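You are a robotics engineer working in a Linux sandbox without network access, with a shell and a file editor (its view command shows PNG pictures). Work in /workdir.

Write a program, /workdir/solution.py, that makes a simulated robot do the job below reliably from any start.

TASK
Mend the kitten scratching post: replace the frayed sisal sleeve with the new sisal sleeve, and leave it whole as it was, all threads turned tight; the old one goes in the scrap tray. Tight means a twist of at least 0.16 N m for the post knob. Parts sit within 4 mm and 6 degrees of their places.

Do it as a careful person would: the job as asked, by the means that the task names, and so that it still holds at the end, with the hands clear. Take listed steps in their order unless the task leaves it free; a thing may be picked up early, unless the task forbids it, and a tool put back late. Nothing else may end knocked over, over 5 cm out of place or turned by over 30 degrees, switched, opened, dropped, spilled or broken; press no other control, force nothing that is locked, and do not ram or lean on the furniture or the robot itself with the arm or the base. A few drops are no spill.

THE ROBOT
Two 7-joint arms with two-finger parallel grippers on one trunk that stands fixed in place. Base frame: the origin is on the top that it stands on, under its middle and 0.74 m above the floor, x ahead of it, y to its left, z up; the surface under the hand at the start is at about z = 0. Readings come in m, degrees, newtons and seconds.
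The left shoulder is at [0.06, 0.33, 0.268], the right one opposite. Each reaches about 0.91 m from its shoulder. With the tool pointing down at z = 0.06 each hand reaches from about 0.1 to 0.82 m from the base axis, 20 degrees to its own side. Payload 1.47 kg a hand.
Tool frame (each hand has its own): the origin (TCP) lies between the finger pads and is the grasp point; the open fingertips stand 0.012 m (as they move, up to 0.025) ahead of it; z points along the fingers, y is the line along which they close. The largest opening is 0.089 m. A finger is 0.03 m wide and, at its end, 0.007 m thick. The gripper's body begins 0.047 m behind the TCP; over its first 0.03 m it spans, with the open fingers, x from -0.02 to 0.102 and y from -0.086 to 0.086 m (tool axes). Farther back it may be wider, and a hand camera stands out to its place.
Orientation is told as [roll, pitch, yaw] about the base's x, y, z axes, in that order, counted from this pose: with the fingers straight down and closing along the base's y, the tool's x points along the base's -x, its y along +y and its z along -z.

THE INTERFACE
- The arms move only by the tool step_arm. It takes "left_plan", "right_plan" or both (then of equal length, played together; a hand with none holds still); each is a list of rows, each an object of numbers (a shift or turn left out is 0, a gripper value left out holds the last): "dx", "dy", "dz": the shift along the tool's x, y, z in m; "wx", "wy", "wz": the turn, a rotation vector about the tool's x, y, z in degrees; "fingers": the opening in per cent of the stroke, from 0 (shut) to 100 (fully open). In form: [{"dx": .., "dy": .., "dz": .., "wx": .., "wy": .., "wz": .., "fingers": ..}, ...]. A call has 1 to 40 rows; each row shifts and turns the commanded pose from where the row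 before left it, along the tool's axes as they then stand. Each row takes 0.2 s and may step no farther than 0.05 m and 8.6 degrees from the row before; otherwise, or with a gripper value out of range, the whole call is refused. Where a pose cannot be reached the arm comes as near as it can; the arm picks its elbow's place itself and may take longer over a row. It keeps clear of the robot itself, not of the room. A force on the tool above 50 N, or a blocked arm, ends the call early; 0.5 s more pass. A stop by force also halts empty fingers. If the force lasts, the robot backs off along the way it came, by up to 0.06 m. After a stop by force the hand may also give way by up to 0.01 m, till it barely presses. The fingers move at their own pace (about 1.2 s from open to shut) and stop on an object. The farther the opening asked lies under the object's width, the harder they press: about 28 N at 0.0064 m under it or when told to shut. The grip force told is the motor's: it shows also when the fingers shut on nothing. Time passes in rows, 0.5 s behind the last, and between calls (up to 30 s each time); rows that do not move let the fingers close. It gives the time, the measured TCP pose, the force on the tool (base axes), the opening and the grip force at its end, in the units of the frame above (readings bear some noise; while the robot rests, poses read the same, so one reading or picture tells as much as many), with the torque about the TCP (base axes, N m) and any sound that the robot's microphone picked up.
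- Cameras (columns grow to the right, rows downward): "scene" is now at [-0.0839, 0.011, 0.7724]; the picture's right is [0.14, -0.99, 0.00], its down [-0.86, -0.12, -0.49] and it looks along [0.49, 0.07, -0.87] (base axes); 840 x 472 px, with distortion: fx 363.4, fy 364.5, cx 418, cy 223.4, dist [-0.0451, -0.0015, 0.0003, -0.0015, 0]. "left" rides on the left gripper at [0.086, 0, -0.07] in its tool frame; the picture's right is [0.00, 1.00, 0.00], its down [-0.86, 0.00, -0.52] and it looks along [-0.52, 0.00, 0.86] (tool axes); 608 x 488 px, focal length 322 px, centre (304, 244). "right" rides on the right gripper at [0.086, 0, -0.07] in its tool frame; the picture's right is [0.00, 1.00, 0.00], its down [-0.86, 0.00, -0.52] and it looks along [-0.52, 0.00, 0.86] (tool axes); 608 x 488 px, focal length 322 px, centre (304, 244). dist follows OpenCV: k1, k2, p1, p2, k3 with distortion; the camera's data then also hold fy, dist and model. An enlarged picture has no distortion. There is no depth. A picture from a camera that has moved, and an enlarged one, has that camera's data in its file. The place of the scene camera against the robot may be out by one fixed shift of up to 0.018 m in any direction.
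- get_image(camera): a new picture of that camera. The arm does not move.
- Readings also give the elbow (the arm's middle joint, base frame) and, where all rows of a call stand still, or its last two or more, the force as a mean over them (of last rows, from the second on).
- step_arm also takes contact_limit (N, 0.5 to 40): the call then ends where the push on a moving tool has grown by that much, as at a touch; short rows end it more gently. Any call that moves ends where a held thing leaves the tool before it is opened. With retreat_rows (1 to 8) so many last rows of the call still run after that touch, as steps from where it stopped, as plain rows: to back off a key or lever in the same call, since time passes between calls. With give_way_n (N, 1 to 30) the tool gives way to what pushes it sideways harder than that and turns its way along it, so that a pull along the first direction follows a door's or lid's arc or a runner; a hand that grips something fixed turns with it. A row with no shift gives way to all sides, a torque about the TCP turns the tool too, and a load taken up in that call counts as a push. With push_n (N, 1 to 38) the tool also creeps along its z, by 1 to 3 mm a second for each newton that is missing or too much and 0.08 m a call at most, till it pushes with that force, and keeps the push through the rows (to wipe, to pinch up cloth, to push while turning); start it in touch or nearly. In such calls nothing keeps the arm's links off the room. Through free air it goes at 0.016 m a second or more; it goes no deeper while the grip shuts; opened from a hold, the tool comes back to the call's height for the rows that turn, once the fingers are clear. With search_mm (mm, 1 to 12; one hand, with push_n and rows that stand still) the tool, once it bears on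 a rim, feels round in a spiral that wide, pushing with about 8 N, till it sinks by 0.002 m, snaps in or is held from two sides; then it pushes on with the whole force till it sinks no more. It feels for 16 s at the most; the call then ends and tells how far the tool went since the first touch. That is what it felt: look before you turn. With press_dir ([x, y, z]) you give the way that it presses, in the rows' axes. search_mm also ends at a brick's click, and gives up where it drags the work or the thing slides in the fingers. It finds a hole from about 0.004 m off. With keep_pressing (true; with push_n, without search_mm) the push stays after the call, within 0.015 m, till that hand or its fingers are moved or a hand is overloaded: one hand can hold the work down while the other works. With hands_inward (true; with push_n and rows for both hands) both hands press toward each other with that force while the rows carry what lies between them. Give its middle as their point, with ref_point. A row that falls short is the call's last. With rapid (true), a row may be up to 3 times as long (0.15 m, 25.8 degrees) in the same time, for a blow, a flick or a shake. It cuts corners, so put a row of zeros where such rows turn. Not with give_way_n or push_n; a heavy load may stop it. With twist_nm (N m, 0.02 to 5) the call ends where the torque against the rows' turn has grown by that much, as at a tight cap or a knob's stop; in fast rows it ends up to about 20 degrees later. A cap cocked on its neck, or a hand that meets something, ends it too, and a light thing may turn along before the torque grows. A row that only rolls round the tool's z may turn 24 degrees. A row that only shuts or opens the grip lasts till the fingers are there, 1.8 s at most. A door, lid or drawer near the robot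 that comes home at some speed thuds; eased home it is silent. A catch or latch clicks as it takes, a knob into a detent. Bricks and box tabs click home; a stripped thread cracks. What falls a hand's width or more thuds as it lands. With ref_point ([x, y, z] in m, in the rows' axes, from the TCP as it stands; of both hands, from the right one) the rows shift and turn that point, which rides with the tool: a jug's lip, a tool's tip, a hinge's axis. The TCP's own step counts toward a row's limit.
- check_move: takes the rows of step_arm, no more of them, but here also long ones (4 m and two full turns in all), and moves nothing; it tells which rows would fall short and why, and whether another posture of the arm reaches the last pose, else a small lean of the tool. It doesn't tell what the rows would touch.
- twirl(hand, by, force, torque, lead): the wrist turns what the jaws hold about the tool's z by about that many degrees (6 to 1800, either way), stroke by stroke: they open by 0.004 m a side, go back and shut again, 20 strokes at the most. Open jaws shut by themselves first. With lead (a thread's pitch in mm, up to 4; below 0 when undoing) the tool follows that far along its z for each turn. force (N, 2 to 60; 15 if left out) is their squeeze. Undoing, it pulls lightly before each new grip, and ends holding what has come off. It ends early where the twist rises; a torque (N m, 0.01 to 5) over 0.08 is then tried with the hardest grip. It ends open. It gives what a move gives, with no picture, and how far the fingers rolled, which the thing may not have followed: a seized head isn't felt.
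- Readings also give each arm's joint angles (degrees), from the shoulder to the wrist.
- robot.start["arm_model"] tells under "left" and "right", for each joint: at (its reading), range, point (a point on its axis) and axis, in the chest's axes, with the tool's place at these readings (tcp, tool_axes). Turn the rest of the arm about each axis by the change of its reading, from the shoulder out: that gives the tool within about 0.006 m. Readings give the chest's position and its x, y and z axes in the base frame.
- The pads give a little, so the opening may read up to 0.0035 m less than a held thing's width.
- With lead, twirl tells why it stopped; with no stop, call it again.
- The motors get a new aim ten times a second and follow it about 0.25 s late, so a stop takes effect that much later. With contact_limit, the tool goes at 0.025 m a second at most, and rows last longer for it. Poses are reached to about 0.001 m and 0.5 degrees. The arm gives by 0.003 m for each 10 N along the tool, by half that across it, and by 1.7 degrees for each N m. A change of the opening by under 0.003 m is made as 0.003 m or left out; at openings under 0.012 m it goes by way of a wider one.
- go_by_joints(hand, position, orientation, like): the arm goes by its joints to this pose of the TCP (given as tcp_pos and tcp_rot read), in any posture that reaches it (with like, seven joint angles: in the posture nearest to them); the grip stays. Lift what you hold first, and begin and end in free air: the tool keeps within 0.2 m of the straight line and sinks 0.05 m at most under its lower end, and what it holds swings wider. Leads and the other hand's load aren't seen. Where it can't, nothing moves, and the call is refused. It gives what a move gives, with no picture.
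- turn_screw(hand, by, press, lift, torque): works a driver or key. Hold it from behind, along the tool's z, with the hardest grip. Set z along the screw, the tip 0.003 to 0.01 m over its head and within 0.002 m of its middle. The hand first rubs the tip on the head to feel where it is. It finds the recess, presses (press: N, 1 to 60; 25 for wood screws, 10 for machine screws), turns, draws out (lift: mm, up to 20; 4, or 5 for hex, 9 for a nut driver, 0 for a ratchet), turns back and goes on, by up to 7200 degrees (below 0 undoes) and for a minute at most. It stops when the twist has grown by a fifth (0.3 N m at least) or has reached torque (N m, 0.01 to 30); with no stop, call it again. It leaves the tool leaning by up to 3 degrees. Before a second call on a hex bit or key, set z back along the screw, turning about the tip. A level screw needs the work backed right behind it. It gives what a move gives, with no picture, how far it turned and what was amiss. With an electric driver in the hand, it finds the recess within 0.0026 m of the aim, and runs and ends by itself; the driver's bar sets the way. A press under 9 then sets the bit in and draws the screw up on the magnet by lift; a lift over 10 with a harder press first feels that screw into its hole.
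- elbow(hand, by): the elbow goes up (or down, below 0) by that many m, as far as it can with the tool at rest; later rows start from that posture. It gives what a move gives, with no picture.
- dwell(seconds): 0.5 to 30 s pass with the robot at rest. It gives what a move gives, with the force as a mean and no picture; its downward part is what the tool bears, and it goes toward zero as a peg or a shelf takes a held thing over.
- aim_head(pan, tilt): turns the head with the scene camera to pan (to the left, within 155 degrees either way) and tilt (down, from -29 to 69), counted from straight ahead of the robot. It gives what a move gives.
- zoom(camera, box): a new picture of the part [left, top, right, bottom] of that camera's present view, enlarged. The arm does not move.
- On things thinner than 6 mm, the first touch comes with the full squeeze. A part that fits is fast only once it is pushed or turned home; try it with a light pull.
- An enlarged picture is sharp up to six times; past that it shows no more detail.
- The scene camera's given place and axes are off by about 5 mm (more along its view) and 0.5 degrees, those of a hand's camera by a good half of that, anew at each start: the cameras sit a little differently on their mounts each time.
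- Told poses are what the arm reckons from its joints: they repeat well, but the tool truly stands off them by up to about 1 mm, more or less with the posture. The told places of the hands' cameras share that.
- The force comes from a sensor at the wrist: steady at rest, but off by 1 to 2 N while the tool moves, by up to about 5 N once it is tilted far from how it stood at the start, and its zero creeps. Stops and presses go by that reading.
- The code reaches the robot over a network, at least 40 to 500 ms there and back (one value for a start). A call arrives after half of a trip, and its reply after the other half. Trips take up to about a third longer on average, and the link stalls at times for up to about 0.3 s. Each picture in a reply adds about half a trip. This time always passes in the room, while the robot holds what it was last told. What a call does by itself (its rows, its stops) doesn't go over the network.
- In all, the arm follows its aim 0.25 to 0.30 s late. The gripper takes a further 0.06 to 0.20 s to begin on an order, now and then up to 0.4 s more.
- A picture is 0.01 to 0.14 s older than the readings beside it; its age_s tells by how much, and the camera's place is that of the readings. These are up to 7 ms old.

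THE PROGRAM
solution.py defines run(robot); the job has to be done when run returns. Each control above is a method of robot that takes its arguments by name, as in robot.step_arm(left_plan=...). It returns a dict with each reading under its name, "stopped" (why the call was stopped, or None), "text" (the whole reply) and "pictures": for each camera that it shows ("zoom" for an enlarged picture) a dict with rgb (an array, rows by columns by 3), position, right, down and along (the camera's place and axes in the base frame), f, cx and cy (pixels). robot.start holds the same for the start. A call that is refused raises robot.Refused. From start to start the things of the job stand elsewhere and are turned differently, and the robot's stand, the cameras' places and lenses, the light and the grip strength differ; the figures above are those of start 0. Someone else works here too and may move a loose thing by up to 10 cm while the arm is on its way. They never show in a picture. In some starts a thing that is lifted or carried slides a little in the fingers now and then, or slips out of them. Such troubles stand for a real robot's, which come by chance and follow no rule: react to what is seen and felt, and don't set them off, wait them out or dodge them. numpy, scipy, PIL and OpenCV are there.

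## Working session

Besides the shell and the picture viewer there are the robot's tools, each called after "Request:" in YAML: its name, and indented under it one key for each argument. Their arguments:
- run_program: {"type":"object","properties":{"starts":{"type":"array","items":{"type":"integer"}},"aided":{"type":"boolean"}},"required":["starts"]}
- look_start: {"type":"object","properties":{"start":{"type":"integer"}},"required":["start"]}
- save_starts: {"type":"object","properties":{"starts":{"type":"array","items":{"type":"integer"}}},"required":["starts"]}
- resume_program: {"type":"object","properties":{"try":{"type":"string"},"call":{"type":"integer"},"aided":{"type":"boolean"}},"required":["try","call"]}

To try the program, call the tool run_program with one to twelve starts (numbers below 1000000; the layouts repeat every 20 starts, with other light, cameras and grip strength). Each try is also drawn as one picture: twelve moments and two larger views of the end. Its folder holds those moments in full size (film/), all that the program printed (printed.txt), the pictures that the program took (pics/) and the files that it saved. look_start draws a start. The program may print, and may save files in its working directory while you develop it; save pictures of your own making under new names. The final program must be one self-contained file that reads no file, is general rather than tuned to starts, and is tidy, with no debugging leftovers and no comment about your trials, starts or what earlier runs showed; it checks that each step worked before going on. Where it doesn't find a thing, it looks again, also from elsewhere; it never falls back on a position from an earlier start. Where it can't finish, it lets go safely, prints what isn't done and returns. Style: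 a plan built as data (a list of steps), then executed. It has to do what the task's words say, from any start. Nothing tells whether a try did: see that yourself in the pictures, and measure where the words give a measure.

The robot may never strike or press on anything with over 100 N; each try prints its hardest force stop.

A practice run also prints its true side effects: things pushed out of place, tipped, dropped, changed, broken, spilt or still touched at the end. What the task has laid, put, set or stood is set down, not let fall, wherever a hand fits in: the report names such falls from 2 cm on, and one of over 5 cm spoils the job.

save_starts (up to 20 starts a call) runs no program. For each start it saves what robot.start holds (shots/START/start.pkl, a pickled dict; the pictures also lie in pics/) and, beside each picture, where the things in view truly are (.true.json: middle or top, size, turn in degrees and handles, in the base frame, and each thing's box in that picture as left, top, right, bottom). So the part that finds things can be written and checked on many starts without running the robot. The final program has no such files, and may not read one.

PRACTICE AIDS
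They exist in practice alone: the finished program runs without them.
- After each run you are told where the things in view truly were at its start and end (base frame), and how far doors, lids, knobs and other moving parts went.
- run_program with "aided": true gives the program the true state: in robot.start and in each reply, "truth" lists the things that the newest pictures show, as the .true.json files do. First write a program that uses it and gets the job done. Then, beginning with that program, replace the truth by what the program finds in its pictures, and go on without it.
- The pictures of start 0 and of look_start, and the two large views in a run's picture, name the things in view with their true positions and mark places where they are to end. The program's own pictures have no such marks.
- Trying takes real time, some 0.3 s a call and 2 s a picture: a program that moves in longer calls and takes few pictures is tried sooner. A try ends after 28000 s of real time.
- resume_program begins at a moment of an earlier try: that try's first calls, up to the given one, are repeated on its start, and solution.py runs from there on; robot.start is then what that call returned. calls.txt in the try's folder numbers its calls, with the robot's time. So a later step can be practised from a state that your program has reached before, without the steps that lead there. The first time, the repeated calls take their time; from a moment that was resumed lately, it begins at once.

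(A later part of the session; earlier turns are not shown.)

```bash
cd /workdir && sed -n '381,$p' src/5_job.py
```

```text
        """Feel and see how the part now sits in the fingers."""
        self.check_grip()
        self.grasp = self.bench.in_hand(self.held, self.grasp, self.first_sight, self.arm)

    def pick(self, part, onward=None):
        """Take the part up; tells whether it lay level, so that its place in the fingers is well known."""
        upright = self.approach(part, onward)
        level = lies_level(self.bench.places[part])
        self.arm.fingers(part.width - 0.009)
        self.lift(part, upright)
        return level

    def take(self, part, onward):
        """End with the part held the way it is mounted. One that lay wrong is set down better and taken anew."""
        for _ in range(6):
            if self.pick(part, onward) and self.holds_well():
                return
            self.park()
        raise Trouble(f"the {part.name} does not come to sit well in the fingers")

    def upright_lean(self):
        """The lean at which the held part stands upright."""
        return np.degrees(np.arctan2(-self.grasp.axis[0], -self.grasp.axis[2]))

    def holds_well(self):
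        return abs(self.upright_lean() - self.held.lean) < 10 and abs(norm(self.grasp.centre) - self.held.grip) < 0.012

    # ---- putting parts down

    def turned(self, yaw, lean):
        """The held part's place, counted from the grasp point, with the tool turned this way."""
        return Place(np.zeros(3), tool_axes(yaw, lean)) @ self.grasp

    def carrying(self, xy, floor, yaw, lean):
        """The tool pose at which the held part rests at this place."""
        turned = self.turned(yaw, lean)
        return pose(xy - turned.xy, floor + half_height(self.held, turned.axis) - turned.z, yaw, lean)

    def release(self, place):
        """Let go of the part, which rests at this place, and draw the hand off."""
        part, self.held = self.held, None
        self.bench.note(part, place)
        self.arm.fingers(part.width + NARROW)
        self.rise(0.0 if part in self.bench.stack else viewing_rise(part))
        if not self.confirm(part):
            raise Trouble(f"the {part.name} did not stay where it was put")

    def set_down(self, goal, floor):
        if self.lower(raised(goal, 0.01)) > 0.004 or self.lower(goal, 0.012, speed=0.01) < -0.011:
            self.check_grip()
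            raise Trouble(f"the {self.held.name} did not come to rest at the right height")
        self.release(levelled(self.held, self.arm.aim @ self.grasp, floor))

    def park(self):
        """Set the held part down on a free spot: upright or, where the hand can't lean so far, a quarter turn off.

        A squat part that is set down somewhat aslant settles by itself.
        """
        part, upright = self.held, self.upright_lean()
        slack = 180 if part is TOY else 27 if part.height < part.width else 6
        slope = next(slope for slope in (0, 90, -90, 180)
                     if LEAST_LEAN - slack < wrap(upright - slope) < most_lean(part) + slack)
        lean = np.clip(wrap(upright - slope), LEAST_LEAN - 6, most_lean(part) + 6)
        spots = self.bench.free_spots(part, self.turned(0.0, lean))
        goals = [self.carrying(spot[:2], 0.0, spot[2], lean) for spot in spots]
        drawbacks = 20 * spots[:, 3]
        if slope:
            regrasps = [pose(spot[:2] + part.grip * heading(yaw), 0.03, yaw, LEAST_LEAN)
                        for spot, yaw in zip(spots, spots[:, 2] + 90 - slope)]
            drawbacks += np.minimum(self.efforts(self.arm, regrasps, 0.075, part.width + WIDE, spare=0.005), 100)
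        self.set_down(self.travel(goals, 0.06, drawbacks=drawbacks, spare=0.015), 0.0)

    def move_aside(self, part):
        self.pick(part, [pose(spot, 0.03, spot[2]) for spot in self.bench.free_spots(part)[:72:3]])
        self.park()

    def lay_in_tray(self, part):
        """Lay a sleeve lengthwise in the scrap tray."""
        tray, turns = self.bench.places[TRAY], grid([0, 180], [0, -9, 9, -18, 18]).sum(1)
        onward = [pose(tray.xy + part.grip * heading(yaw), 0.05, yaw, part.lean - 90) for yaw in tray.yaw + turns]
        self.pick(part, onward)
        for _ in range(3):
            lean = self.upright_lean() - 90
            goal = self.travel([self.carrying(tray.xy, TRAY_FLOOR, yaw, lean) for yaw in tray.yaw + turns], 0.075)
            self.check_hold()
            self.look_over()
            tray = self.bench.places[TRAY]
            off = self.carrying(tray.xy, TRAY_FLOOR, goal[3], self.upright_lean() - 90) - goal
            if norm(off[:3]) < 0.004 and abs(off[4]) < 3 and abs(wrap(goal[3] - tray.yaw, 180)) < 20:
                return self.set_down(goal, TRAY_FLOOR)
        raise Trouble(f"the {part.name} is out of line with the tray")

    def thread_on(self, part):
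        """Take the part over the post and let it down till it is seated, feeling round for the rod if need be."""
        foot = self.bench.places[FOOT]
        yaws = self.bench.seat(part).yaw + np.arange(0, 360, 180 if part is TOY else 36)
        self.take(part, [pose(foot.xy, part.seat + part.height / 2 + part.grip, yaw, part.lean) for yaw in yaws])

        def seated(yaw):
            turn = self.turned(0.0, self.upright_lean()).yaw
            z = part.seat + (THREAD_LENGTH if part is KNOB else 0.0)
            return self.carrying(self.bench.places[FOOT].xy, z, yaw - turn, self.upright_lean())

        if part is KNOB:
            yaws = self.arm.easy_yaw(foot.xy) + np.array([-20, 0, 20])
        goal = self.travel([seated(yaw) for yaw in yaws], rod_rise(part), drawbacks=(0, 20) if part is TOY else 0)
        self.check_hold()
        self.look_over()
        goal = min((seated(yaw) for yaw in yaws), key=lambda option: abs(wrap(option[3] - goal[3])))
        if norm(goal[:2] - self.arm.aim.xy) > 0.02 or not self.holds_well():
            raise Trouble(f"the {part.name} is out of line with the post")
        self.hover(goal)
        self.feel_for_rod(raised(goal, THREAD_LENGTH if part is KNOB else ROD_TOP - part.seat))
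        if part is not KNOB:
            self.slide(min(goal[2] + 0.006, self.arm.aim.z), 0.025)
            if self.slide(goal[2] - 0.015, 0.008) - 0.015 > (0.02 if part.lean else 0.005):
                raise Trouble(f"the {part.name} sticks on the rod")
        print('  seated', round(1000 * (self.arm.aim.z - goal[2]), 1))  # DEV
        self.check_grip()

    def feel_for_rod(self, on_tip):
        """From over the pose where the held part meets the tip of the rod or stud, try round until it goes on."""
        self.lower(raised(on_tip, 0.003))
        for probe in PROBES:
            shift = (0.0018 if self.held is KNOB else 0.0035) * norm(probe) * heading(on_tip[3] + bearing(probe))
            shifted = pose(on_tip[:2] + shift, *on_tip[2:])
            self.hover(shifted)
            if self.held is KNOB:
                left = self.lower(raised(shifted, -0.009), speed=0.008)
            else:
                left = self.slide(on_tip[2] - (0.02 if self.held.lean else 0.011), 0.01)
            if left < 0.005:
                return
            self.check_grip()
            self.arm.move(raised(self.arm.pose, 0.004), speed=0.02)
        raise Trouble(f"the {self.held.name} does not find the rod")

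    def twirl(self, way, torque, reason):
        """Turn the knob until the robot stops, which has to be for this reason; gives the number of turns."""
        turns = 0.0
        for _ in range(7):
            stopped = self.arm.act("twirl", hand=self.arm.side, by=1800 * way, force=20, torque=torque,
                                   lead=way * THREAD_PITCH_MM)
            turns += abs(self.arm.link.now.get("fingers rolled", 0.0)) / 360
            if reason in stopped:
                return turns
            if stopped:
                raise Trouble(f"turning the post knob: {stopped}")
        raise Trouble("the post knob turns without end")

    # ---- steps; each can be begun again after a trouble

    def survey(self):
        self.withdraw()
        self.bench.survey(self.bench.eyes.glance())

    def calibrate(self):
        """Look at the toy arm's balls from two sides and heights with each hand, to learn how the cameras sit."""
        self.withdraw()
        self.look_over()
        post = self.bench.places[FOOT].xy
        views = [self.bench.eyes.closer(np.r_[post, 0.1], 0.25)]
        for _ in range(2):
            self.change_arms()
            for z, turn in ((0.44, -90), (0.33, -90), (0.33, 90), (0.44, 90)):
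                try:
                    self.travel([pose(post, z, self.arm.easy_yaw(post) + turn)], opening=STROKE)
                except NoWay:
                    continue
                views.append(self.bench.eyes.hand(self.arm))
        self.bench.calibrate(views)

    def unscrew(self, part):
        self.find(part)
        if part not in self.bench.stack:
            return self.lay_aside(part)
        upright = self.approach(part)
        self.twirl(-1, LOOSEN_NM, "come off")
        self.bench.note(part, Place.at(self.arm.tool.xy, self.arm.tool.z - part.grip))
        self.lift(part, upright)
        self.park()

    def lay_aside(self, part):
        self.find(part)
        if part in self.bench.stack or self.bench.is_over(part, TRAY, 0.03):
            self.move_aside(part)

    def clear_foot(self, *parts):
        for part in parts:
            self.find(part)
            if self.bench.is_over(part, FOOT, 0.03):
                self.move_aside(part)

    def scrap(self, part):
        self.find(part)
        if not self.bench.lies_in_tray(part):
            self.lay_in_tray(part)
            self.look_over()
        if not self.bench.lies_in_tray(part):
            raise Trouble(f"the {part.name} does not lie in the tray")

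    def mount(self, part):
        self.thread_on(part)
        self.release(self.bench.seat(part))
        if part is TOY and self.bench.toy_askew > 2.5:
            raise Trouble(f"the {part.name} sits askew")

    def screw_on(self, part):
        self.find(part)
        if part in self.bench.stack:
            self.unscrew(part)
        if self.bench.places[part].z < TOY.seat and self.bench.under_toy(part):
            self.move_aside(TOY)
            self.move_aside(part)
        if self.bench.toy_askew > 2.5:
            self.mount(TOY)
        self.thread_on(part)
        self.held = None
        self.bench.note(part, self.bench.seat(part))
        advance = self.twirl(1, TIGHT_NM, "rose to the torque") * THREAD_PITCH_MM / 1000
        self.rise()
        self.look_over()
        if advance < THREAD_LENGTH / 2 or self.bench.over_seat(part, self.arm) > THREAD_LENGTH - 0.002:
            raise Trouble(f"the {part.name} has jammed above its seat")
        if self.confirm(TOY) and self.bench.toy_askew > 5:
            raise Trouble(f"the {TOY.name} has turned with the {part.name}")

    def withdraw(self):
        self.change_arms()
        self.change_arms()

    def make_safe(self):
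        """After a trouble: set down what is still held, if need be right beneath the hand, and lift that clear."""
        try:
            if self.held:
                self.check_grip()
                self.rise()
                self.check_hold()
                self.park()
        except Trouble as trouble:
            if self.held and not isinstance(trouble, Slipped):
                self.lower(at_height(self.arm.pose, 0.02))
        if self.held:
            self.bench.lose(self.held, self.arm.aim.xy)
            self.held = None
        if self.arm.reading("width") < 0.06:
            self.arm.fingers(self.arm.reading("width") + 0.03)
        self.rise()
        self.rest()


# ----------------------------------------------------------------------------------------------- plan

PLAN = [
    ("find the post, the tray and the leaflet", Job.survey),
    ("measure the post and the cameras", Job.calibrate),
    ("find the new sleeve", Job.find, NEW),
    ("unscrew the post knob and lay it aside", Job.unscrew, KNOB),
    ("lay the toy arm aside", Job.lay_aside, TOY),
    ("lay the brush ring aside", Job.lay_aside, BRUSH),
    ("lay the oak ring aside", Job.lay_aside, OAK),
    ("lay the frayed sleeve in the scrap tray", Job.scrap, OLD),
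    ("take what has fallen on the foot off it", Job.clear_foot, TOY, BRUSH, OAK, KNOB),
    ("put the new sleeve on", Job.mount, NEW),
    ("put the oak ring back", Job.mount, OAK),
    ("put the brush ring back", Job.mount, BRUSH),
    ("put the toy arm back", Job.mount, TOY),
    ("screw the post knob on tight", Job.screw_on, KNOB),
    ("take the hands clear", Job.withdraw),
]
ATTEMPTS = 7


def attempt(job, title, skill, *arguments):
    """Run a skill; tells whether it worked."""
    try:
        skill(job, *arguments)
    except Trouble as trouble:
        print(f"{title}: {trouble}")
        return False
    return True


def run(robot):
    job = Job(robot)
    for index, step in enumerate(PLAN):
        for _ in range(ATTEMPTS):
            if attempt(job, *step):
                break
            attempt(job, "let go safely", Job.make_safe)
        else:
            attempt(job, *PLAN[-1])
            print("Not done: " + "; ".join(title for title, *_ in PLAN[index:]))
            return
    print("The scratching post is mended.")
```

```bash
cd /workdir && cat src/3_vision.py
```

```text
# --------------------------------------------------------------------------------------------- vision

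RANDOM = np.random.default_rng(0)
FINE, FINEST = 0.0013, 0.0006    # how closely outlines are held against edges
UNMOVED = Place(np.zeros(3), np.eye(3))
NO_BALLS = np.zeros((0, 4))


def nudge(numbers):
    """A place made of a shift and a rotation vector."""
    return Place(numbers[..., :3], Rotation.from_rotvec(numbers[..., 3:], degrees=True).as_matrix())


def sample(image, pixels):
    """The image's values at rows of pixel positions; zero outside it."""
    return cv2.remap(image, np.clip(pixels, -9, 2000).astype(np.float32), None, cv2.INTER_LINEAR)


class View:
    """A picture with its camera, its edges and colours, and what stands in its way."""

    def __init__(self, name, picture, eyes):
        self.name, self.eyes = name, eyes
        self.robot_balls = np.vstack([arm.body() for arm in eyes.arms])
        axes = np.column_stack([picture[key] for key in ("right", "down", "along")])
        self.told = Place(np.array(picture["position"]), axes)
        self.focal = np.array([picture["f"], picture.get("fy") or picture["f"]])
        self.middle = np.array([picture["cx"], picture["cy"]]) - 0.5
        rgb = np.asarray(picture["rgb"], np.float32)
        if picture.get("dist") is not None:
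            lens = np.vstack([np.column_stack([np.diag(self.focal), self.middle]), [0, 0, 1]])
            distortion = np.array(picture["dist"], float)
            maps = cv2.initUndistortRectifyMap(lens, distortion, None, lens, rgb.shape[1::-1], cv2.CV_32F)
            rgb = cv2.remap(rgb, *maps, cv2.INTER_LINEAR, borderMode=cv2.BORDER_REPLICATE)
        red, green, blue = np.moveaxis(np.log(rgb + 10), 2, 0)
        self.tones = np.dstack([(red + green + blue) / 3, red - green, blue - green])
        self.edge_maps = {}
        self.hide(NO_BALLS)

    @property
    def camera(self):
        return self.told @ self.eyes.mounts.get(self.name, UNMOVED)

    def project(self, points):
        """Pixel positions and depths."""
        camera = self.camera
        local = (points - camera.centre) @ camera.axes
        return self.middle + self.focal * local[..., :2] / np.maximum(local[..., 2:], 1e-4), local[..., 2]

    def hide(self, balls):
        """Take all that lies behind the robot or these balls as unseen."""
        balls = np.vstack([self.robot_balls, balls])
        self.depth = np.full(self.tones.shape[:2], 9.0, np.float32)
        rims, depths = self.project(ball_rims(balls[:, :3], balls[:, 3], self.camera.centre))
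        for index in np.argsort(-depths.mean(1)):
            if depths[index].min() > 0.005:
                cv2.fillConvexPoly(self.depth, np.round(rims[index]).astype(np.int32), float(depths[index].mean()))

    def sees(self, pixels, depths):
        return sample(self.depth, np.round(pixels)) > np.maximum(depths, 0.01)

    def edge_map(self, level):
        """At 1 / 2 ** level of the size: on edges, a unit vector at twice the angle of their normal."""
        if level not in self.edge_maps:
            tones = self.tones * np.float32([1.0, 1.5, 1.0])
            for _ in range(level):
                tones = cv2.pyrDown(tones)
            tones = cv2.GaussianBlur(tones, (0, 0), 0.5 if level else 1.0)
            across, down = (cv2.Sobel(tones, -1, *order, scale=1 / 8) for order in ((1, 0), (0, 1)))
            power = (across ** 2 + down ** 2).sum(2)
            doubled = np.dstack([(across ** 2 - down ** 2).sum(2), 2 * (across * down).sum(2)])
            self.edge_maps[level] = doubled / (cv2.dilate(power, np.ones((3, 3)), iterations=2) + 0.025 ** 2)[..., None]
        return self.edge_maps[level]

    def edges_at(self, pixels, depths, tolerance):
        """The edges at rows of pixel positions, in a picture whose pixels span about the tolerance."""
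        level = int(np.clip(np.round(np.log2(self.focal[0] * tolerance / max(np.median(depths[0]), 0.05))), 0, 3))
        return sample(self.edge_map(level), pixels / 2 ** level)

    def edges_along(self, lines, tolerance):
        """For each segment of these lines: how well an edge follows it (-1 to 1), whether it is in view, and its
        direction as a complex number of twice the angle."""
        pixels, depths = self.project(lines)
        middles, directions = (pixels[:, 1:] + pixels[:, :-1]) / 2, (unit(np.diff(pixels, axis=1)) @ [1, 1j]) ** 2
        edges = self.edges_at(middles, depths.T, tolerance)
        fits = -edges[..., 0] * directions.real - edges[..., 1] * directions.imag
        return fits, self.sees(middles, depths[:, 1:]), directions

    def tones_at(self, points):
        """For rows of points, the tones shown there and whether they are in view."""
        pixels, depths = self.project(points)
        return sample(self.tones, pixels), self.sees(pixels, depths)

    def colour_at(self, points, colour):
        """For rows of points, how well the colour is shown there (0 to 1) and whether they are in view."""
        (tones, shows), (low, high) = self.tones_at(points), np.float32(colour).T + self.eyes.casts.get(self.name, 0)
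        return np.clip(0.5 + np.minimum(tones - low, high - tones).min(2) / 0.1, 0, 1), shows


def ring(radius, z, angles):
    """Points on a circle round the z axis."""
    return np.stack(np.broadcast_arrays(*np.moveaxis(radius * heading(angles), -1, 0), z), -1)


def ball_rims(centres, radii, eye, count=32):
    """The circles along which balls are seen against their background."""
    sight, radii = centres - eye, np.asarray(radii)[..., None]
    share = np.minimum((radii / norm(sight)[..., None]) ** 2, 1)
    across = unit(np.cross(sight, [0.6, 0.8, 0.1]))
    plane = np.stack([across, np.cross(unit(sight), across)], -2) * (radii * np.sqrt(1 - share))[..., None]
    return (centres - share * sight)[..., None, :] + heading(np.linspace(0, 360, count + 1)) @ plane


def barrel_outline(part, places, eye):
    """The rim and the bore of a round body's near end, and the line round its flanks and far end."""
    sight = eye - places.centre
    along = (sight * places.axis).sum(1, keepdims=True)
    axis, out = places.axis * np.sign(along), sight - along * places.axis
    facing = Place(places.centre, np.stack([unit(out), np.cross(axis, unit(out)), axis], -1))
    widest = max(part.radius, part.width / 2)
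    flank = np.degrees(np.arccos(widest / np.maximum(norm(out), widest)))[:, None]
    end, angles = part.height / 2 - part.bevel, np.linspace(-180, 180, 21)
    end_shows = np.clip(8 * (abs(along) - end) / norm(sight)[:, None], 0, 1)
    side = np.linspace(end, -end, 2 + int(part.height / 0.012))[:-1]
    sweep = np.pad(np.linspace(-1, 1, 9), len(side), "edge")
    far = ring(widest, np.r_[side, [-end] * 9, side[::-1]], flank * sweep)
    return [(facing.points(ring(part.radius, end, angles)), np.maximum(end_shows, abs(angles[1:] - 9) < flank)),
            (facing.points(ring(part.bore, end, angles)), end_shows * (part.bore > 0)),
            (facing.points(far), flank / 90)]


def behind_bar(places, points, eye):
    """For rows of points, whether they belong to the toy arm's balls and its bar hides them from the eye."""
    local, sight = (((each - places.centre[:, None]) @ places.axes)[..., 1:] for each in (points, eye))
    aside = abs(local[..., 0] * sight[..., 1] - local[..., 1] * sight[..., 0])
    return (aside < abs(sight) @ [TOY.height / 2, TOY_BAR_WIDTH / 2]) & (sight[..., 1] < 0) & (local[..., 1] > 0.001)


def toy_outline(places, eye):
    """The lines of the toy arm's hub and balls, and the edges of the bar between them."""
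    lines = barrel_outline(TOY, places, eye)
    for rim in np.moveaxis(ball_rims(places.points(TOY_BALLS), BALL.radius, eye), 1, 0):
        lines.append((rim, 1.0 - behind_bar(places, rim[:, 1:], eye)))
    sight = ((eye - places.centre)[:, None] @ places.axes)[:, 0, 1:]
    for y, z in grid([TOY_BAR_WIDTH / 2, -TOY_BAR_WIDTH / 2], [TOY.height / 2, -TOY.height / 2]):
        along = np.linspace(-0.052, 0.052, 15)
        shows = (sight * [y, z] > 0).any(1, keepdims=True) * (abs(along[1:] + along[:-1]) > 2 * TOY.radius)
        lines.append((places.points(grid(along, [y], [z])), 1.0 * shows))
    return lines


def slab_points(slab, plan):
    """The points on the slab's upper face over these points of its ground plan."""
    if slab is LEAFLET:
        up = (plan[:, 1:] / slab.half[1] + 1) / 2
        return np.hstack([plan[:, :1], up * [LEAFLET_RIDGE, 0] + (up - 1) * [slab.half[1], slab.top - LEAFLET_HEM]])
    return np.insert(plan, 2, 0, 1)


def slab_outline(slab, places, eye):
    """The line round a slab's upper face and, for those on the board, the one round its base."""
    quarter, bend = np.divmod(np.arange(14), 3)
    bends = np.sign(heading(90 * quarter + 45)) * np.subtract(slab.half, slab.corner)
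    bends += slab.corner * heading(90 * quarter + 45 * bend)
    counts = np.where(bend == 2, 10, 1)
    plan = np.vstack([np.linspace(*stretch, endpoint=False) for stretch in zip(bends, bends[1:], counts)])
    top = places.points(slab_points(slab, plan))
    normal, sight = unit(np.cross(top[:, 12] - top[:, 0], top[:, 24] - top[:, 0])), unit(eye - top[:, 1:])
    lines = [(top, np.clip(2 * (normal[:, None] * sight).sum(2), 0, 1))]
    if slab in (FOOT, TRAY):
        outward = unit(np.cross(np.diff(top, axis=1), [0, 0, 1]))
        lines.append((top - [0, 0, slab.top - BOARD.top], np.clip(4 * (outward * sight).sum(2), 0, 1)))
    return lines


def outline(thing, places, eye):
    """Lines along which the thing shows edges to the eye, for each of these places, with their weights."""
    if isinstance(thing, Slab):
        return slab_outline(thing, places, eye)
    if thing is BALL:
        return [(ball_rims(places.centre, BALL.radius, eye), 1.0)]
    return toy_outline(places, eye) if thing is TOY else barrel_outline(thing, places, eye)


def skin(thing):
    """Points of the thing, in its own axes, at which its colour shows from any side."""
    if isinstance(thing, Slab):
        return slab_points(thing, (np.arange(0.5, 24)[:, None] * [1 / 24, 0.382] % 1 - 0.5) * 1.9 * thing.half)
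    if thing in (TOY, BALL):
        centres = TOY_BALLS if thing is TOY else np.zeros((1, 3))
        return np.vstack(centres[:, None] + 0.75 * BALL.radius * np.vstack([np.eye(3), -np.eye(3)]))
    return ring(0.75 * thing.radius, np.linspace(-0.9, 0.9, 12) * (thing.height / 2 - thing.bevel), np.arange(12) * 150)


def cover(thing):
    """Balls, in the thing's own axes, behind which nothing can be seen."""
    if thing is LEAFLET:
        plan = grid(np.linspace(-0.9, 0.9, 11), np.linspace(-0.85, 0.85, 8)) * thing.half
        return np.insert(slab_points(thing, plan), 3, 0.028, 1)
    return part_balls(thing) - [0, 0, 0, 0.002] if isinstance(thing, Part) else NO_BALLS


def colour_share(thing, views, places, marks):
    """For each place, the share of these marks at which the views show the thing's colour, as far as it can show."""
    points = places.points(marks)
    fits, shows = np.concatenate([view.colour_at(points, thing.colour) for view in views], 2)
    if thing is TOY:
        hidden = np.hstack([behind_bar(places, points, view.camera.centre) for view in views])
        fits, shows = np.where(hidden, 1.0, fits), shows * np.where(hidden, 0.05, 1.0)
    return (shows * fits).sum(1) / (shows.sum(1) + 0.3)


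def outline_score(thing, views, places, tolerance):
    """For each place, how well edges follow the outline. For a part, edges that all run one way count little."""
    scores = witnesses = 0
    for view in views:
        followed = seen = whole = followed_way = seen_way = 0
        for line, weight in outline(thing, places, view.camera.centre):
            fits, shows, directions = view.edges_along(line, tolerance)
            shown = weight * shows
            whole += np.broadcast_to(weight, shows.shape).sum(1)
            seen += shown.sum(1)
            seen_way += (shown * directions).sum(1)
            followed += (shown * fits).sum(1)
            followed_way += (shown * fits * directions).sum(1)
        one_sided = 0.85 * abs(followed_way - seen_way * followed / (seen + 1)) * isinstance(thing, Part)
        enough = np.maximum(32, 0.6 * whole)
        scores += (followed - one_sided) / (np.maximum(seen, enough) + 4)
        witnesses += np.minimum(seen / enough, 1)
    return scores / np.maximum(witnesses, min(1 + len(views), 4) / 2)


def matcher(thing, views):
    """A measure of how well the views show the thing at given places: about 0.5 where it is, about 0 elsewhere.

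    The leaflet's colour must end at its edges, and the toy arm's must not show on its bar.
    """
    marks, bar = skin(thing), grid([-0.044, -0.032, 0.032, 0.044], [0], [0])
    beside = np.vstack([grid([-1.12, 1.12], [-0.9, -0.5]), grid(np.linspace(-0.9, 0.9, 6), [-1.2])]) * LEAFLET.half

    def measure(places, tolerance):
        coloured, scores = colour_share(thing, views, places, marks), np.zeros(len(places.z))
        if thing is LEAFLET:
            coloured *= 1 - colour_share(thing, views, places, slab_points(LEAFLET, beside))
        if thing is TOY:
            coloured *= np.minimum(1.4 - colour_share(thing, views, places, bar), 1)
        if (coloured > 0.3).any():
            scores[coloured > 0.3] = outline_score(thing, views, places[coloured > 0.3], tolerance)
        return (scores + 0.2) * coloured - 0.2

    return measure


def tracker(part, first_place, first_view, view):
    """A measure of how well, at given places, the view repeats the pattern that the part first showed: 1 at best."""
    angles, shares = np.arange(1200) * 137.5, np.linspace(-0.5, 0.5, 1200)
    on_end, ends = np.arange(1200) % 2 * (part.height < part.width), np.sign(shares) * part.height / 2
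    points = np.where(on_end[:, None], ring(part.radius * abs(2 * shares[:, None]) ** 0.5, ends, angles),
                      ring(part.radius - 0.001, shares * part.height, angles))
    normals = points * np.where(on_end[:, None], [0, 0, 1], [1, 1, 0])
    eye = (first_place.inverse() @ first_view.camera).centre
    points = points[(normals * (eye - points)).sum(1) > 0]
    if part is TOY:
        points = np.vstack([points, *ball_rims(TOY_BALLS, [BALL.radius] * 2, eye, 100)])
    pixels, depths = first_view.project(first_place[None].points(points))

    def measure(places, tolerance):
        pattern = first_view.edges_at(pixels, depths, tolerance) * first_view.sees(pixels, depths)[..., None]
        edges = view.edges_at(view.project(places.points(points))[0], depths, tolerance)
        return (edges * pattern).sum((1, 2)) / ((pattern ** 2).sum() + 1)

    return measure


def novelty(before, after):
    """A measure, for rows of points, of how two views from one place differ there: 1 all, -1 not at all, 0 unseen."""
    difference = cv2.GaussianBlur(after.tones - before.tones, (0, 0), 1.0)
    change = np.clip(norm(difference - np.median(difference, (0, 1))) / 0.035 - 2, -1, 1)

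    def measure(points):
        pixels, depths = after.project(points)
        return (sample(change, pixels) * after.sees(pixels, depths)).mean(1)

    return measure


def knob_as_seen(place, view):
    """The knob's place, turned over if need be: the end with the dark hole is its underside."""
    facing = unit(view.camera.centre - place.centre) @ place.axis
    circles = [ring(radius, np.sign(facing) * KNOB.height / 2, np.arange(0, 360, 30)) for radius in (0.0015, 0.008)]
    middle, round_it = np.median(sample(view.tones, view.project(place.points(np.array(circles)))[0])[..., 0], 1)
    print('  hole %.2f facing %.2f' % (round_it - middle, facing))  # DEV
    if abs(facing) > 0.35 and (round_it - middle > 0.25) == (facing > 0):
        return place @ Place.at((0, 0), 0, roll=180)
    return place


def moved(place, numbers, axes=np.eye(3)):
    """The place shifted, and turned about its centre, by rows of six numbers that count along these axes."""
    change = nudge(numbers)
    return Place(place.centre + change.centre @ axes.T, axes @ change.axes @ axes.T @ place.axes)


def refine(measure, place, freedom, axes=np.eye(3), finest=FINE):
    """The best place near this one and its score, by drawing ever closer lots. Freedom is their first spread."""
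    mean, factor = np.zeros(6), np.eye(6)
    for tolerance in [*np.geomspace(1.5 * np.median(freedom[:3]), finest, 6), *[finest] * np.count_nonzero(freedom)]:
        lots = mean + np.vstack([0 * mean, RANDOM.standard_normal((200, 6)) @ factor.T])
        scores = measure(moved(place, lots * freedom, axes), tolerance) - 0.002 * lots ** 2 @ np.sign(freedom)
        best, weights = lots[np.argsort(-scores)[:25]], np.linspace(1, 0.1, 25) ** 2
        mean = np.average(best, 0, weights)
        factor = np.linalg.cholesky(np.cov(best.T, aweights=weights) + 0.1 * factor @ factor.T)
    place = moved(place, mean * freedom, axes)
    return place, measure(place[None], finest)[0]


def best_of(finds):
    """Of pairs of a place and its score, the one that scores highest."""
    return max(finds, key=lambda find: find[1], default=(None, -1.0))


def rate(measure, places, *arguments):
    """The measure at many places."""
    return np.concatenate([[], *(measure(places[i:i + 2000], *arguments) for i in range(0, len(places.z), 2000))])


def locate(measure, guesses, freedom, axes=np.eye(3), finest=FINE):
    """The best place that grows from the most promising of these guesses, and its score."""
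    spread, count, finds = np.median(freedom[:3]), len(guesses.z), []
    guesses = guesses[np.repeat(np.argsort(-rate(measure, guesses, 1.5 * spread))[:30 + count // 50], 30)]
    guesses = moved(guesses, RANDOM.standard_normal((len(guesses.z), 6)) * freedom, axes)
    scores = rate(measure, guesses, max(0.7 * spread, finest))
    while len(finds) < min(3 + count // 10000, 8) and scores.max() > -1:
        guess = guesses[np.argmax(scores)]
        finds.append(refine(measure, guess, np.multiply(freedom, 0.6), axes, finest))
        scores[(norm(guesses.centre - guess.centre) < 3 * spread) & (guesses.axis @ guess.axis > 0.9)] = -1
    return best_of(finds)


def around(place, reach, turns=(0,), step=0.005):
    """Guesses on the level of a place."""
    shifts = np.linspace(-reach, reach, 1 + 2 * round(reach / step))
    return moved(place, grid(shifts, shifts, [0], [0], [0], turns))


class Eyes:
    """The cameras, how each sits off its told place, and the cast of its colours."""

    def __init__(self, link, arms):
        self.link, self.arms, self.mounts, self.casts = link, arms, {}, {}
        self.glances = cycle(np.add(link.now["head pan, tilt"], [(0, -7), (0, 0), (25, -5), (-25, -5)]).tolist())
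        self.wide = None

    def view(self, call, camera, **arguments):
        picture, = self.link.call(call, camera=camera, **arguments)["pictures"].values()
        return View(camera, picture, self)

    def hand(self, arm):
        return self.view("get_image", arm.side)

    def scene(self):
        self.wide = self.view("get_image", "scene")
        return self.wide

    def glance(self):
        """A picture from the scene camera, each time with the head turned another way."""
        pan, tilt = next(self.glances)
        self.link.call("aim_head", pan=pan, tilt=tilt)
        white = np.array([[*arm.shoulder, z] for arm in self.arms for z in np.linspace(0.05, 0.3, 30)])
        tones, _ = self.scene().tones_at(white[None])
        self.balance("scene", tones[tones[..., 0] > 0])
        return self.wide

    def balance(self, camera, tones):
        """Learn a camera's colour cast from the tones that it shows of a white or grey thing."""
        if len(tones) > 10:
            self.casts[camera] = np.float32([0, *(np.median(tones[:, 1:], 0) - NEUTRAL)])
            print('  cast', camera, len(tones), self.casts[camera].round(2))  # DEV

    def closer(self, point, radius):
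        """An enlarged picture from the scene camera."""
        pixel, depth = self.wide.project(point)
        size = np.array(self.wide.tones.shape[1::-1]) - 1
        half = min(self.wide.focal[0] * radius / max(depth, 0.1), size[1] / 2)
        pixel = np.clip(pixel, half, size - half)
        return self.view("zoom", "scene", box=[int(number) for number in (*(pixel - half), *(pixel + half))])

    def calibrate(self, post, sightings):
        """Find the post's place and the cameras' mounts that best agree with the sightings.

        A sighting is a view, a point in the post's axes, and where that view alone makes this point out to be.
        """
        names = sorted({view.name for view, _, _ in sightings})
        usual = np.ravel([[0.012 if name == "scene" else 0.004] * 3 + [0.3] * 3 for name in names])

        def unpack(numbers):
            place = Place.at(post.xy + 0.01 * numbers[:2], post.z, post.yaw + numbers[2])
            return place, dict(zip(names, map(nudge, (numbers[3:] * usual).reshape(-1, 6))))

        def misfits(numbers):
            place, mounts = unpack(numbers)
            rows = [numbers[3:]]
            for view, point, seen in sightings:
                ought = ((view.told @ mounts[view.name]).inverse() @ place).points(point)[0]
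                seen = view.camera.inverse().points(seen)[0]
                rows.append((ought / ought[2] - seen / seen[2])[:2] * view.focal / 0.7)
                rows.append([(norm(ought) / norm(seen) - 1) / 0.01])
            return np.concatenate(rows)

        solved = least_squares(misfits, np.zeros(3 + len(usual)), loss="soft_l1")
        print('  calibrated', len(sightings), np.round(np.percentile(abs(solved.fun), [50, 85, 100]), 1), np.round(solved.x[3:] * usual, 4).tolist())  # DEV
        if np.percentile(abs(solved.fun), 85) > 4:
            raise Trouble("the pictures of the post disagree")
        post, mounts = unpack(solved.x)
        self.mounts.update(mounts)
        return post
```

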